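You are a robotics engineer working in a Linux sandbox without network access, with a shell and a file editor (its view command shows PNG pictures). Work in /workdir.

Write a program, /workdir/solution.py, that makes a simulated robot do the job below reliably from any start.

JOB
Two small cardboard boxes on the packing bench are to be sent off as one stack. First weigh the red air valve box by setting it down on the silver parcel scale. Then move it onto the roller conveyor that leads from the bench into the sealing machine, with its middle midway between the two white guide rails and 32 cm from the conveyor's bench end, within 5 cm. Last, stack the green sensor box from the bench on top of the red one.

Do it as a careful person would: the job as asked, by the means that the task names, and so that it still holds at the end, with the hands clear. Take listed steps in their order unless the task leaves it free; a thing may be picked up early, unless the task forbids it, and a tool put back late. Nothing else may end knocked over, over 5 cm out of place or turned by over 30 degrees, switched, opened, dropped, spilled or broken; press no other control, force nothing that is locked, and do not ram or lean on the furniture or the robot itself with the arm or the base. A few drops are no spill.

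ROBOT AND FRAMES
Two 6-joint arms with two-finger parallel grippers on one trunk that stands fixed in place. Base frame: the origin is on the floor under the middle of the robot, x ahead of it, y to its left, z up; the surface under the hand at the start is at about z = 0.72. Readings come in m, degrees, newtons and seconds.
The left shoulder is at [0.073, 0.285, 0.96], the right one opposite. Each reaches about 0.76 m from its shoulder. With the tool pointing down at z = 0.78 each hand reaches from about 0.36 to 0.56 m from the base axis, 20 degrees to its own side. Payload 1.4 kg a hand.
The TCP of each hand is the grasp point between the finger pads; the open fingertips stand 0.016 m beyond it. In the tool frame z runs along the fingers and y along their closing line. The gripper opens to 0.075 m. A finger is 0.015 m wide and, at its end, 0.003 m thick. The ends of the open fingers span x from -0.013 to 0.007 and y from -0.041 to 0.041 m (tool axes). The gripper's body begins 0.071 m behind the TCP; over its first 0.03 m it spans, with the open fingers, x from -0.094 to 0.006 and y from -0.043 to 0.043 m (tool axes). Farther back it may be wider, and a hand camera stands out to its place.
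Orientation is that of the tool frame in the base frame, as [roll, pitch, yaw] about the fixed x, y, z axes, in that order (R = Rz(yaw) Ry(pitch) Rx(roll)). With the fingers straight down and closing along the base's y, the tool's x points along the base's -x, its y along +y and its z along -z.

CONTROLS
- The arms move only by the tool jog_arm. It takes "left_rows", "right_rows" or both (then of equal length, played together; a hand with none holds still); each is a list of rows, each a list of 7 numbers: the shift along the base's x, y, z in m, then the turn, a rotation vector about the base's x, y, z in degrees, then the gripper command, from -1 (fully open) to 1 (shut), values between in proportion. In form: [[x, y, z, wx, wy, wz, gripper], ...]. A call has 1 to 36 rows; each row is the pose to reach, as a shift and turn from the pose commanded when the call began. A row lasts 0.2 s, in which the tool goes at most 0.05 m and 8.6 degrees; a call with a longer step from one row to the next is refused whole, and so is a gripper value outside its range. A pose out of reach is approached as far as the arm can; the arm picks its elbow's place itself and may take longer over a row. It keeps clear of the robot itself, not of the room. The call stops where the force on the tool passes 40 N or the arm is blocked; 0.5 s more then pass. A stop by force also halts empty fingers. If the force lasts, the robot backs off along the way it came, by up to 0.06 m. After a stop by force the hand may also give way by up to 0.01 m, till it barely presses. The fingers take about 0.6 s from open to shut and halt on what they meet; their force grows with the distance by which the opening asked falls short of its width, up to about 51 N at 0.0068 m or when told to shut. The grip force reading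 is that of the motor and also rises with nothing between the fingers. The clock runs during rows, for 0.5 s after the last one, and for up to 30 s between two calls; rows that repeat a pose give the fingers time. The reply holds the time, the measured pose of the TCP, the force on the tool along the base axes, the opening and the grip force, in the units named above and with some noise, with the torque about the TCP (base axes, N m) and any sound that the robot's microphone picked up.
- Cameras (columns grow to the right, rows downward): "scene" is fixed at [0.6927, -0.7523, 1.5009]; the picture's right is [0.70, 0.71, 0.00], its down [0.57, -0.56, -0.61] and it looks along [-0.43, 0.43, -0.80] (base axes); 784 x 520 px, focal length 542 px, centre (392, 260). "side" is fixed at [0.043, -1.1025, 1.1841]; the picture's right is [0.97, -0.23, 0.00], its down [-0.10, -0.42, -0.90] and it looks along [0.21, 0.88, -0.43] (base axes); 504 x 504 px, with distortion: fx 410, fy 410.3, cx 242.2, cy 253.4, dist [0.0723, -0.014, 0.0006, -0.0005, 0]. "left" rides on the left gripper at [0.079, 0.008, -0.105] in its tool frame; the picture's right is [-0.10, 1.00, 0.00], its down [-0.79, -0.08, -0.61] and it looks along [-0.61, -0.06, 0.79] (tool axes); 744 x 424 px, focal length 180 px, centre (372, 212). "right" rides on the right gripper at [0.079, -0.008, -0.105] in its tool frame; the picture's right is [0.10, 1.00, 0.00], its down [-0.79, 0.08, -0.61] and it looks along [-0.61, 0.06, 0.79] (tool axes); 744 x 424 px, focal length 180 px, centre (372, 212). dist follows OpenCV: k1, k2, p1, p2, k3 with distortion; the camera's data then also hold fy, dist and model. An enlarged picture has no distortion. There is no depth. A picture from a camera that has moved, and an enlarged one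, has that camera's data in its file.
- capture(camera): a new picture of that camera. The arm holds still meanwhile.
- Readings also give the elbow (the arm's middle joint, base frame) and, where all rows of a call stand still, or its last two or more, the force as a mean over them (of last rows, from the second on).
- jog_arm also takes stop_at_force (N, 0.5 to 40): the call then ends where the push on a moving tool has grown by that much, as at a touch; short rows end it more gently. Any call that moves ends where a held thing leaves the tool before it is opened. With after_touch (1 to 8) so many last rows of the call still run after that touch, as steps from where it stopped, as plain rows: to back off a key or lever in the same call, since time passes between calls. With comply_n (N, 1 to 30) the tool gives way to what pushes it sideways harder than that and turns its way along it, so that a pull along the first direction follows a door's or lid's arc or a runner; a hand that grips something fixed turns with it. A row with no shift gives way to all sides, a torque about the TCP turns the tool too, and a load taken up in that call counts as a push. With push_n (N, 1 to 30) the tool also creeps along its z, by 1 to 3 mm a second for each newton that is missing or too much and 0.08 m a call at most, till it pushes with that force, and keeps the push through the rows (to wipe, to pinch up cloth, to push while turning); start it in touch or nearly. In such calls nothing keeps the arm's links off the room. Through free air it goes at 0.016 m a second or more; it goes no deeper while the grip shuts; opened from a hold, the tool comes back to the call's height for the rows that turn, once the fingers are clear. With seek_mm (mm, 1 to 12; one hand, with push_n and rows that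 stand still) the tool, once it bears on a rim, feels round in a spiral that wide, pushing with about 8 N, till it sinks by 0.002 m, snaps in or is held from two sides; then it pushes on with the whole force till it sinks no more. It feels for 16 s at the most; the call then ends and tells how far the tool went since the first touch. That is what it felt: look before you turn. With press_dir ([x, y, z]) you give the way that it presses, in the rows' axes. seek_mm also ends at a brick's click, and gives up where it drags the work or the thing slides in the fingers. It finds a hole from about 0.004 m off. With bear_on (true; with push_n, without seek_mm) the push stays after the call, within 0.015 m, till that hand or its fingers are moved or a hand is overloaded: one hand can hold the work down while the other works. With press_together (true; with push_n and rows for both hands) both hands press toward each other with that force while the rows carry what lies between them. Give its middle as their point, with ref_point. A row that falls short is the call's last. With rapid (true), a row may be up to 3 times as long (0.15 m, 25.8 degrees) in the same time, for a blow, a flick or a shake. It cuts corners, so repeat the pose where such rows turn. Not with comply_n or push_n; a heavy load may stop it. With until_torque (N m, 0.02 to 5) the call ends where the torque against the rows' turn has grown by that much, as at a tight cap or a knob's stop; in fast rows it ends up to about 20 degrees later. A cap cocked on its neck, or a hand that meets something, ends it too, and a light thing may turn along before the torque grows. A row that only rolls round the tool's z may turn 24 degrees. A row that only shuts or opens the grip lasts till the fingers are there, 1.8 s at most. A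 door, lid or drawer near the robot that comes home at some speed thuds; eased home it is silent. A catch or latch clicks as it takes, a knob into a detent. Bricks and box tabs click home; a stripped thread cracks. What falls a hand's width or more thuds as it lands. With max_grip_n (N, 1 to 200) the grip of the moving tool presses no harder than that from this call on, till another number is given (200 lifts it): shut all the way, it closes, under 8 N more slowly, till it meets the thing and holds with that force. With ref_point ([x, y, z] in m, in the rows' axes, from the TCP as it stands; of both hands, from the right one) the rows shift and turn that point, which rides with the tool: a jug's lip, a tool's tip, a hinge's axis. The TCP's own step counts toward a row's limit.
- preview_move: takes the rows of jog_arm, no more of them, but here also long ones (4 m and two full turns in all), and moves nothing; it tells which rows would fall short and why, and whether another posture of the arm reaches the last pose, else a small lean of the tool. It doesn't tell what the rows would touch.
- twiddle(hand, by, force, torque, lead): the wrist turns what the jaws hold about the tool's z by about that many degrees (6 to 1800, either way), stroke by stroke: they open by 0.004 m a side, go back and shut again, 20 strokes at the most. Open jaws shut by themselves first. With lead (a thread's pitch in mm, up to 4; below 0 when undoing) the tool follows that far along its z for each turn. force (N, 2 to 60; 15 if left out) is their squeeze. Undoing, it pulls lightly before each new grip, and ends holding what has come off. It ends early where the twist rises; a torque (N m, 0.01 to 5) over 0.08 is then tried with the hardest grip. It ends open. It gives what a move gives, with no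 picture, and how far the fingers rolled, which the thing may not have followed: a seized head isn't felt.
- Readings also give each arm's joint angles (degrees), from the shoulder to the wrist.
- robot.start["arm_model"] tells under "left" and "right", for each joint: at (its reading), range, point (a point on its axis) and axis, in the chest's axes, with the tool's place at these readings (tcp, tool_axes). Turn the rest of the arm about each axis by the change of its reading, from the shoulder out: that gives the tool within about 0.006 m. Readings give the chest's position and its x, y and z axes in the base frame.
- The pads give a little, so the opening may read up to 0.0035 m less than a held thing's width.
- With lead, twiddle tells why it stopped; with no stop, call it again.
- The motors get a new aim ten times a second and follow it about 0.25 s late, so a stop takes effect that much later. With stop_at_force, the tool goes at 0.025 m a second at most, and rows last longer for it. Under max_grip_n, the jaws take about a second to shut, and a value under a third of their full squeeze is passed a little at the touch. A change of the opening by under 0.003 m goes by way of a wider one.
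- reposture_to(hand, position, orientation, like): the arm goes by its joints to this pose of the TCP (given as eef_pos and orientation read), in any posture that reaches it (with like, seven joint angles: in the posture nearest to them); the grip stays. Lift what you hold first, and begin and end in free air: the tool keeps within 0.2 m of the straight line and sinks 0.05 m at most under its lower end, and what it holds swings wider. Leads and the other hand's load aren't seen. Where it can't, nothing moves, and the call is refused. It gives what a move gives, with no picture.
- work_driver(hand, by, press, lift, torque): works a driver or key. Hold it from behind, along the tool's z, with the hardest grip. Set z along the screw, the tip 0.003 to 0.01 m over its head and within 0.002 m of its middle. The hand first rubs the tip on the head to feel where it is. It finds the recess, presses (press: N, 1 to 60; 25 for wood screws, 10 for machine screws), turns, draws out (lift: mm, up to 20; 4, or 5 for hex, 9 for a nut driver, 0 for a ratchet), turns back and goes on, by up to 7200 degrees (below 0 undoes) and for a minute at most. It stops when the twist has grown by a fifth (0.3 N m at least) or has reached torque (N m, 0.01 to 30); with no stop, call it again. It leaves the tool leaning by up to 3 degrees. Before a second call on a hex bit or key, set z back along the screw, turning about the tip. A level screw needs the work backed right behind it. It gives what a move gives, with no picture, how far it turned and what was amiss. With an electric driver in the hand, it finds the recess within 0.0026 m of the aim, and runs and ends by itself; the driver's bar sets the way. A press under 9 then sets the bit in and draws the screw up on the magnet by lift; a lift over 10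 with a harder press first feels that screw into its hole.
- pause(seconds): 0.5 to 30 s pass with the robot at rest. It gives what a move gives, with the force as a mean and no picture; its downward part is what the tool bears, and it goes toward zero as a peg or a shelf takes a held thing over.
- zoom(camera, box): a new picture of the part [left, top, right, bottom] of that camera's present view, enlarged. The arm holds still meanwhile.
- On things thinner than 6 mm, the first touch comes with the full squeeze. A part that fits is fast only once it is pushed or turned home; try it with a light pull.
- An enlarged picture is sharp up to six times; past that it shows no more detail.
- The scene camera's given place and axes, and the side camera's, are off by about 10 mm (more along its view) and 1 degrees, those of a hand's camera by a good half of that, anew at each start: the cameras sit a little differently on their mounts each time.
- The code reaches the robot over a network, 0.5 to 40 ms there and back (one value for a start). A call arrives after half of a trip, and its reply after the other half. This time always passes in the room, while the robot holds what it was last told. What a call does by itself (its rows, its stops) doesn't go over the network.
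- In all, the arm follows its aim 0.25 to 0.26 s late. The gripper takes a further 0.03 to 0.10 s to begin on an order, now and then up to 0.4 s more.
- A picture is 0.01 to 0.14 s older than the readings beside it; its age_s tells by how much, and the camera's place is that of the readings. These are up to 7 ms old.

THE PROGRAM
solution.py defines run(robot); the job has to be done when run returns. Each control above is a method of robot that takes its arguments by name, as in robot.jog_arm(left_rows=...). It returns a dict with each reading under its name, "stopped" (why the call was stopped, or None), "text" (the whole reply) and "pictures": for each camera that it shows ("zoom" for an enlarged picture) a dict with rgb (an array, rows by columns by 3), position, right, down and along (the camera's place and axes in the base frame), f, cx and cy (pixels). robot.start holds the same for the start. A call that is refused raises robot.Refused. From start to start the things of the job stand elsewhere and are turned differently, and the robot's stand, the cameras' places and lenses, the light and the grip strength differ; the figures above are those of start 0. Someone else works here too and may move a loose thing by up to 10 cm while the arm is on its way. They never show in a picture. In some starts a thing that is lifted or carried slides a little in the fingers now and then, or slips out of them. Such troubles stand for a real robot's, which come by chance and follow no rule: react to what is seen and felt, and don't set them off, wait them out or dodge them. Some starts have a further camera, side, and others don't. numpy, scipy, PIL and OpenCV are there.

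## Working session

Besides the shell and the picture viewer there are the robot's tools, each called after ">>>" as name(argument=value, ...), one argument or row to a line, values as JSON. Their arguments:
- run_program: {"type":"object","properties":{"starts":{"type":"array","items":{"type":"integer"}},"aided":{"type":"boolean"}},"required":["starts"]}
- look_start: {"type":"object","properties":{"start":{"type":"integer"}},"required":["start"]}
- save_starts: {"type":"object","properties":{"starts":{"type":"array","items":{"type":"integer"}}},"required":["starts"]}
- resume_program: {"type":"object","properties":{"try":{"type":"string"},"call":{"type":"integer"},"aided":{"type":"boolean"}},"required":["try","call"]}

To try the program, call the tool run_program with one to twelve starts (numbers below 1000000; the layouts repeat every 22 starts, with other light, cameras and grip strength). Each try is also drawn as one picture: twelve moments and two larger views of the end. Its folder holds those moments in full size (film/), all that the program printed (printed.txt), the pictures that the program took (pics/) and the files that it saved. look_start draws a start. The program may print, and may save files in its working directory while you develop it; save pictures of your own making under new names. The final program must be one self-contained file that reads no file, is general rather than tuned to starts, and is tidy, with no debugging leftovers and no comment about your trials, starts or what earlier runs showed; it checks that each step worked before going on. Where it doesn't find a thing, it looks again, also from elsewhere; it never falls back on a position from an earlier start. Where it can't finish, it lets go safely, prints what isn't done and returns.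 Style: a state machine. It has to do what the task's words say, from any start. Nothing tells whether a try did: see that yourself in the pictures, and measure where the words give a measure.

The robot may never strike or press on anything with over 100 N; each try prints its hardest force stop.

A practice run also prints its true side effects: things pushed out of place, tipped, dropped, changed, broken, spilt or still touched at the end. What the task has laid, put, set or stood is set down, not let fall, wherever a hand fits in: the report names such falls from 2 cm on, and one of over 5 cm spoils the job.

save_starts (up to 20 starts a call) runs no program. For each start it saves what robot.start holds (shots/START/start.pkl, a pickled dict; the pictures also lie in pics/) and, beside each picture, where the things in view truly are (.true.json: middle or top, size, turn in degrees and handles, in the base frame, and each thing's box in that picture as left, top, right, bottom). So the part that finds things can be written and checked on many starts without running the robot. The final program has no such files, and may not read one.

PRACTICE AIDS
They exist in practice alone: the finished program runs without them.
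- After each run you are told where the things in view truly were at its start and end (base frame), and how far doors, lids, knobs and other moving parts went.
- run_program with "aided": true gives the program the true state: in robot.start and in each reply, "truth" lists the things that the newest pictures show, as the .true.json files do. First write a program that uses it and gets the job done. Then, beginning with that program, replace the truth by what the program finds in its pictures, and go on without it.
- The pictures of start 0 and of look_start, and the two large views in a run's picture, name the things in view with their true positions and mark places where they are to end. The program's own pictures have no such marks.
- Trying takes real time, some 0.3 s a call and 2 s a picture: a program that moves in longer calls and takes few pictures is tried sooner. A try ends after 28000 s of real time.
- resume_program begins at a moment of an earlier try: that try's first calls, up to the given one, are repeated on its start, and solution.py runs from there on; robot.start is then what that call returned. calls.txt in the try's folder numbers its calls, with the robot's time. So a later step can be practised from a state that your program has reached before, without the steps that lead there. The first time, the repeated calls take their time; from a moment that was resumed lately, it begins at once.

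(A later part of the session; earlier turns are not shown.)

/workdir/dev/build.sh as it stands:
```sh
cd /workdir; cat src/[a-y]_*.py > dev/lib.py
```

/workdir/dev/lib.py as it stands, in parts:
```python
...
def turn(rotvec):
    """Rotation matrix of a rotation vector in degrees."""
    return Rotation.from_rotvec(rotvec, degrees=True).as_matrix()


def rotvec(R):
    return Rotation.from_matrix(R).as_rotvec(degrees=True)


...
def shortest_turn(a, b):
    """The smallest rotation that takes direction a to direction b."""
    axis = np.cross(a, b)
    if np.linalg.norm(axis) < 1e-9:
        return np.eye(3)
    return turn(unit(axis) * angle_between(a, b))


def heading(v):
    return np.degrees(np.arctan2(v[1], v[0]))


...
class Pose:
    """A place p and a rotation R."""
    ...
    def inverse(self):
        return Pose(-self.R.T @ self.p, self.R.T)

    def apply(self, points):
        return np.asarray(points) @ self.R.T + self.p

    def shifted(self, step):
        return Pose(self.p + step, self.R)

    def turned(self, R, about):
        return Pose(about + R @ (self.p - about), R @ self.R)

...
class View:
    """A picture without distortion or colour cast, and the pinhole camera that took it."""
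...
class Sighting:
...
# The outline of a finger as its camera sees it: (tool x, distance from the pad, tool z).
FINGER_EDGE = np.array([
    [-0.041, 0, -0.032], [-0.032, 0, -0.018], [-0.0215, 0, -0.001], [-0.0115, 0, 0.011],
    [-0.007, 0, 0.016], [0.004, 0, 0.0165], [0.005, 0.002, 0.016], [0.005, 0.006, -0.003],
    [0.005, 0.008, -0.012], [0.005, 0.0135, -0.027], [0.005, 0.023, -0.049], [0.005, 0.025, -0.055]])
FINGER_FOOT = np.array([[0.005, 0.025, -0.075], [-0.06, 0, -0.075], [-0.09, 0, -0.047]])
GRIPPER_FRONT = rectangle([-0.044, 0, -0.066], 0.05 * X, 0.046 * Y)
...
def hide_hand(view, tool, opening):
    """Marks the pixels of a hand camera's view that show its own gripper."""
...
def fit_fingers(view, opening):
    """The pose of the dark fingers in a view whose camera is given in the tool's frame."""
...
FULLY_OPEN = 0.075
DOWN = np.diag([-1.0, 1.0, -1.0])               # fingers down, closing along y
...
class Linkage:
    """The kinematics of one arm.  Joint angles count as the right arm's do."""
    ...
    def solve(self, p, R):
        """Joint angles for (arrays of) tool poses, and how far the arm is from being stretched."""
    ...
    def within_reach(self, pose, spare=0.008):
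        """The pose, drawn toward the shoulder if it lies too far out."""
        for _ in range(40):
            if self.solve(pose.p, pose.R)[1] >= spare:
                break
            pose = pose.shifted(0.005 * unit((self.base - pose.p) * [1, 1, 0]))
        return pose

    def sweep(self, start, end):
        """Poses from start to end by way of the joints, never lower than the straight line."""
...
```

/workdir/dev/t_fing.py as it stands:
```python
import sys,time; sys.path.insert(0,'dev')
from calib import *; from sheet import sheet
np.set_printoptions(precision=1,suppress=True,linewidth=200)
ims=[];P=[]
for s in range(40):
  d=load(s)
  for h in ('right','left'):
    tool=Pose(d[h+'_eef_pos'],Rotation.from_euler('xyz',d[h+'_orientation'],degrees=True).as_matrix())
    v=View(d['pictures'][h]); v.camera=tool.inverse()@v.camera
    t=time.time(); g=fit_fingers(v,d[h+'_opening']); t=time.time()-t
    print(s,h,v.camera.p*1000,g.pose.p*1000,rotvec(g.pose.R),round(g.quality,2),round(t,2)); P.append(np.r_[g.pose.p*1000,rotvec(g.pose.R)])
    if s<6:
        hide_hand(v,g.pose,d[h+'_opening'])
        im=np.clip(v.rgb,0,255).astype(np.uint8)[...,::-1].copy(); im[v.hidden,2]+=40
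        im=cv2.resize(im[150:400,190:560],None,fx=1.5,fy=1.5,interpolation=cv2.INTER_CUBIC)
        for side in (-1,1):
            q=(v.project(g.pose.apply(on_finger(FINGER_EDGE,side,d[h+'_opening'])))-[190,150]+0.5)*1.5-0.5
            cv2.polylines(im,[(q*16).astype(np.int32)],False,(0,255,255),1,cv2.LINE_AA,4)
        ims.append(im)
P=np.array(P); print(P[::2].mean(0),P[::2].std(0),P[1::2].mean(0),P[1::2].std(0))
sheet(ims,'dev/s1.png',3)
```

View /workdir/dev/s1.png

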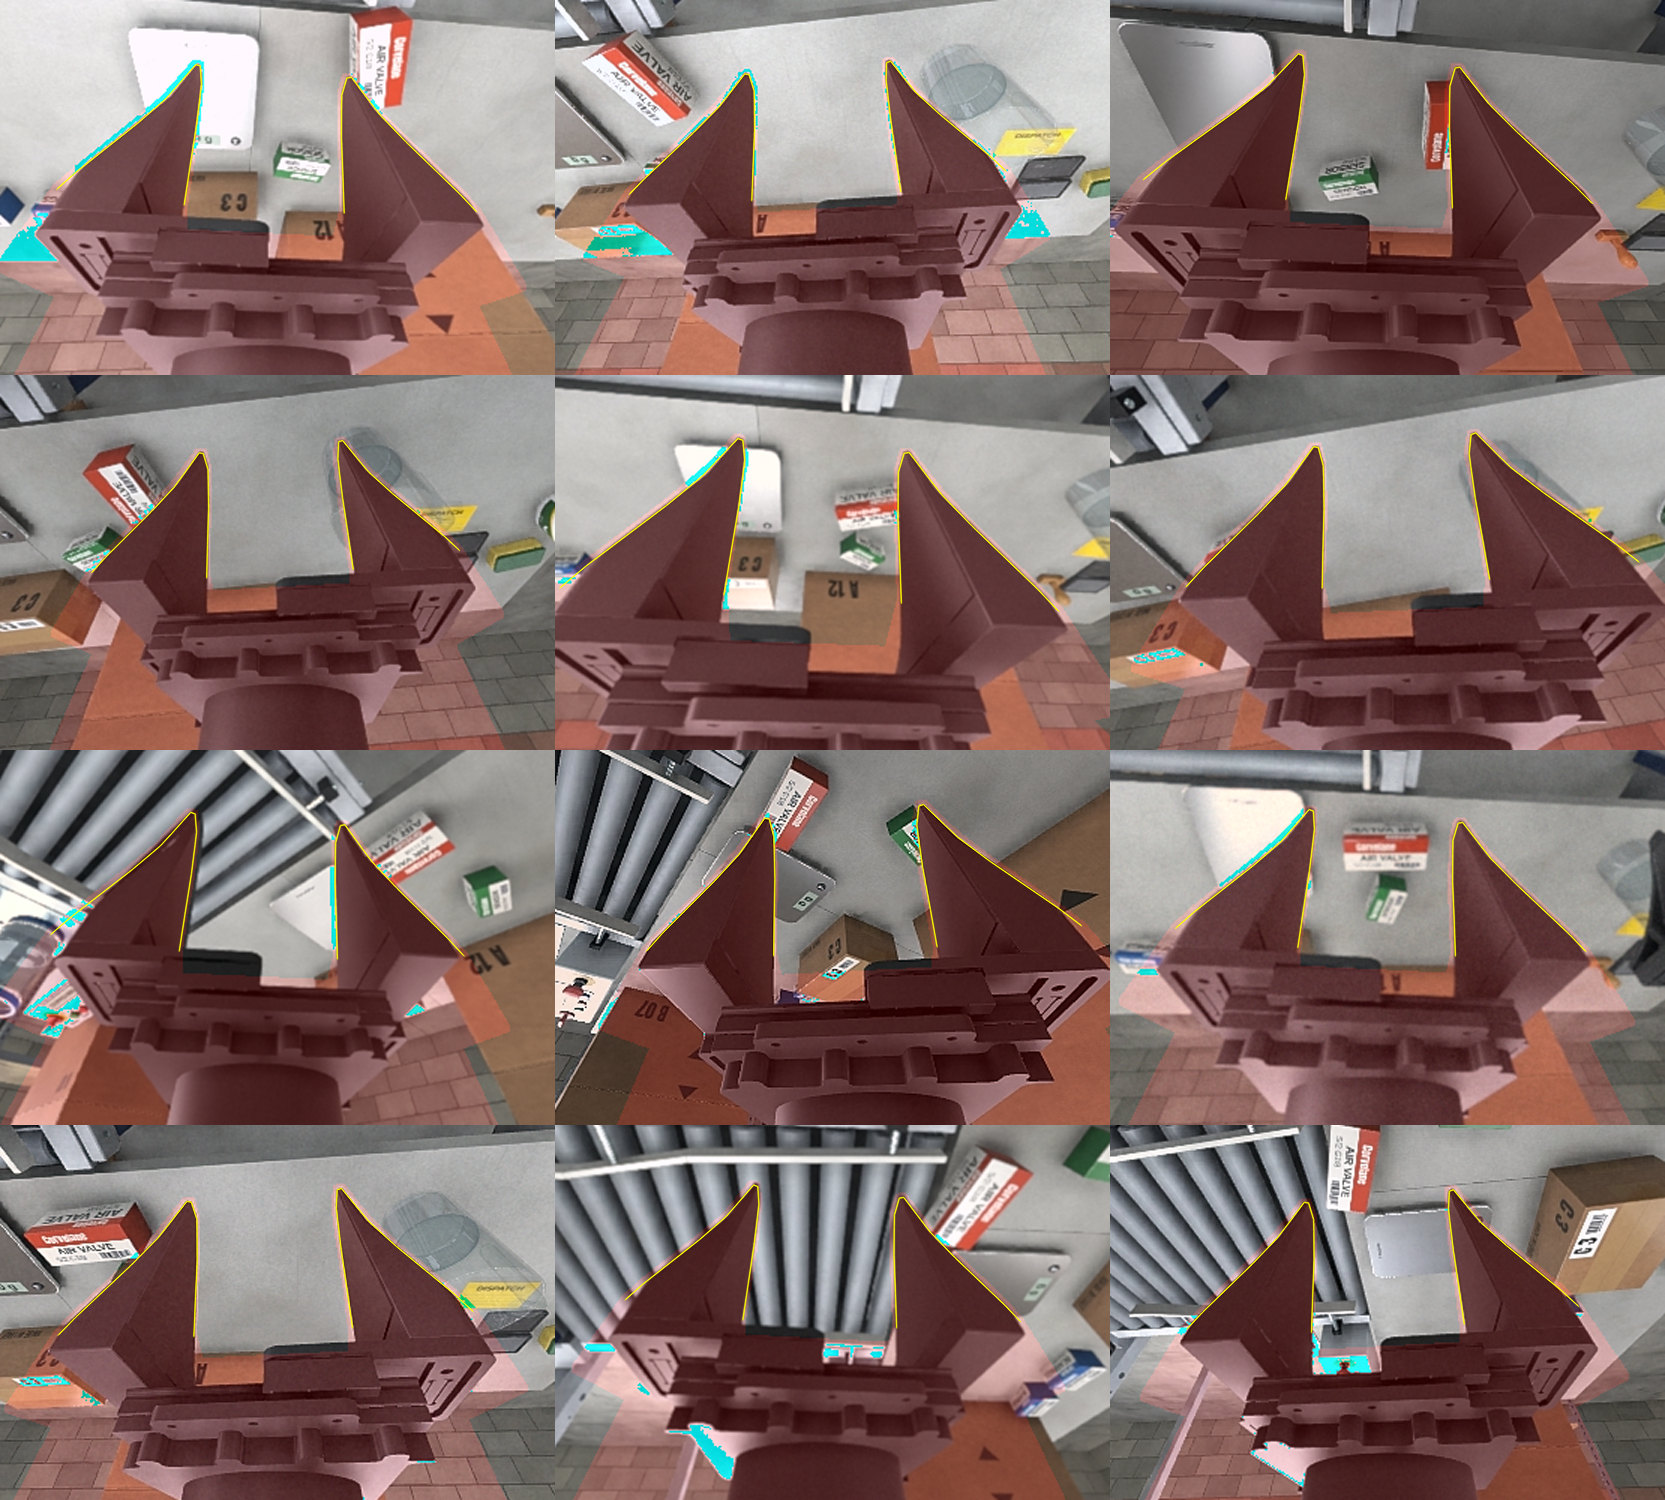

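```bash
cd /workdir; python - <<'E'
s=open('src/f_fingers.py').read()
a=s.index('FINGER_EDGE = '); b=s.index('FINGER_FOOT')
s=s[:a]+'''FINGER_EDGE = np.array([
    [-42.5, 1, -33], [-33.5, 1, -19], [-23, 1, -2], [-13, 1, 10], [-8.5, 1, 15], [2.5, 1, 15.5],
    [3.5, 3, 15], [3.5, 7, -4], [3.5, 9, -13], [3.5, 14.5, -28], [3.5, 24, -50], [3.5, 26, -56]]) / 1000
'''+s[b:]
open('src/f_fingers.py','w').write(s)
E
cat > src/h_arm.py <<'E'
class Arm:
    """One arm with its gripper and its camera.

    The hand hangs some degrees off its readings.  That tilt is learnt from level things in the
    hand's pictures, and the poses that this class takes and gives are corrected for it.
    """

    def __init__(self, robot, hand):
        self.robot, self.hand, start = robot, hand, robot.start
        waist, shoulder = start["arm_model"][hand]["point"][:2]
        self.linkage = Linkage(np.add(start["chest position"], [waist[0], waist[1], shoulder[2]]))
        self.read(start)
        self.grip = -1.0
        self.tilt = np.zeros(3)
        self.mount = self.reading.inverse() @ View(start["pictures"][hand]).camera
        self.fingers = Sighting(Pose(np.zeros(3), np.eye(3)), 0.0)

    def read(self, reply):
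        angles = Rotation.from_euler("xyz", reply[self.hand + "_orientation"], degrees=True)
        self.reading = Pose(reply[self.hand + "_eef_pos"], angles.as_matrix())
        self.opening = reply[self.hand + "_opening"]
        self.reply = reply
        return reply["stopped"]

    def facing(self, place):
        return turn(Z * heading(place - self.linkage.base))

    @property
    def pose(self):
        return Pose(self.reading.p, turn(self.facing(self.reading.p) @ self.tilt) @ self.reading.R)

    def as_read(self, pose):
        return Pose(pose.p, turn(-self.facing(pose.p) @ self.tilt) @ pose.R)

    def level(self, pose):
        """Learns the hand's tilt from the seen pose of a level thing; returns that pose set right."""
        up = max(np.vstack([pose.R.T, -pose.R.T]), key=lambda axis: axis[2])
        correction = shortest_turn(up, Z)
        self.tilt = self.tilt + self.facing(self.reading.p).T @ rotvec(correction)
        return pose.turned(correction, self.reading.p)

    def look(self):
        picture = self.robot.capture(camera=self.hand)["pictures"][self.hand]
        view = View(picture)
        self.reading = view.camera @ self.mount.inverse()
        if self.fingers.quality < 0.9 and self.opening > FULLY_OPEN - 0.002:
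            view.camera = self.mount
            self.fingers = max(self.fingers, fit_fingers(view, self.opening), key=lambda s: s.quality)
        view.camera = self.pose @ self.fingers.pose.inverse() @ self.mount
        hide_hand(view, self.pose, self.opening)
        return view

    def rows(self, poses):
        here = self.reading
        return [[*map(float, pose.p - here.p), *map(float, rotvec(pose.R @ here.R.T)), self.grip]
                for pose in poses]

    def follow(self, path, step=0.035, **options):
        """Moves through poses; returns why it was stopped, or None."""
        poses = spaced([self.reading] + [self.as_read(pose) for pose in path], step, 200 * step)
        while poses:
            batch, poses = poses[:24], poses[24:]
            batch = spaced([self.reading, batch[0]], 0.048, 8.3) + batch[1:]
            stopped = self.read(self.robot.jog_arm(**{self.hand + "_rows": self.rows(batch)}, **options))
            if stopped:
                return stopped
        return None

    def set_grip(self, grip, **options):
        self.grip = float(grip)
        rows = self.rows([self.reading] * 2)
        return self.read(self.robot.jog_arm(**{self.hand + "_rows": rows}, **options))


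def spaced(path, length, angle):
    """Evenly spaced poses along a path, at most that length and that angle apart."""
    legs = [(b.p - a.p, rotvec(b.R @ a.R.T)) for a, b in zip(path, path[1:])]
    ends = np.cumsum([0] + [max(np.linalg.norm(shift) / length, np.linalg.norm(spin) / angle, 1e-6)
                            for shift, spin in legs])
    poses = []
    for at in np.linspace(0, ends[-1], int(np.ceil(ends[-1])) + 1)[1:]:
        i = min(np.searchsorted(ends, at), len(legs)) - 1
        share = (at - ends[i]) / (ends[i + 1] - ends[i])
        poses.append(Pose(path[i].p + share * legs[i][0], turn(share * legs[i][1]) @ path[i].R))
    return poses


E
sh dev/build.sh; python dev/t_fing.py | tail -1
cat > dev/x_conv.py <<'E'
import pickle
def tool(p,yaw,pitch=0,roll=0): return Pose(p,turn(Z*yaw)@turn(X*roll)@turn(-Y*pitch)@DOWN)
def run(robot):
    np.set_printoptions(precision=3,suppress=True,linewidth=200)
    T=robot.start['truth']; T=T['things'] if isinstance(T,dict) else T
    c=[t for t in T if t['name']=='infeed conveyor'][0]
    C=Pose.level(c['top'][0],c['top'][1],0,c['yaw']-90)@Pose([0.32,0,0],np.eye(3))
    L,R=Arm(robot,'left'),Arm(robot,'right'); log=[]
    def go(a,P):
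        s=a.follow(a.linkage.sweep(a.pose,P)); print(a.hand,'stop',s,(a.pose.p-P.p)*1000,rotvec(a.pose.R@P.R.T),a.reply[a.hand+'_joint angles'],a.reply['clock'])
    def look(a,tag):
        v=a.look(); log.append((tag,v.rgb.clip(0,255).astype(np.uint8),v.camera.p,v.camera.R,v.hidden,a.pose.p,a.pose.R,a.fingers.quality))
    look(L,'l0'); look(R,'r0')
    go(L,tool(L.linkage.base+turn(Z*30)@[0.22,0,0.04],30))
    for x,z,pit in ((-0.2,1.0,0),(-0.2,1.0,-20),(-0.32,0.9,0)):
        p=C.apply([x,0,z]); az=heading(p-R.linkage.base)
        P=R.linkage.within_reach(tool(p,az,pit),0.02); print(R.linkage.solve(P.p,P.R))
        go(R,P); look(R,'c')
    pickle.dump(log,open('log.pkl','wb'))
    g=C.apply([-0.314,0,0.75])
    for dy in (0,-0.01,-0.02,-0.03):
        P=R.linkage.within_reach(tool(g+C.R@[0,dy,0],C.yaw))
        r=robot.preview_move(right_rows=R.rows([P.shifted(0.13*Z),P])); print(r)
E
cat dev/lib.py dev/x_conv.py > solution.py
```

```text
[-0.   1.7  0.1 -0.  -0.1  0. ] [5.8 3.8 6.4 0.1 0.  0.1] [ 0.4 -0.6  0.9  0.  -0.1 -0. ] [5.2 4.  5.7 0.1 0.1 0.1]
```

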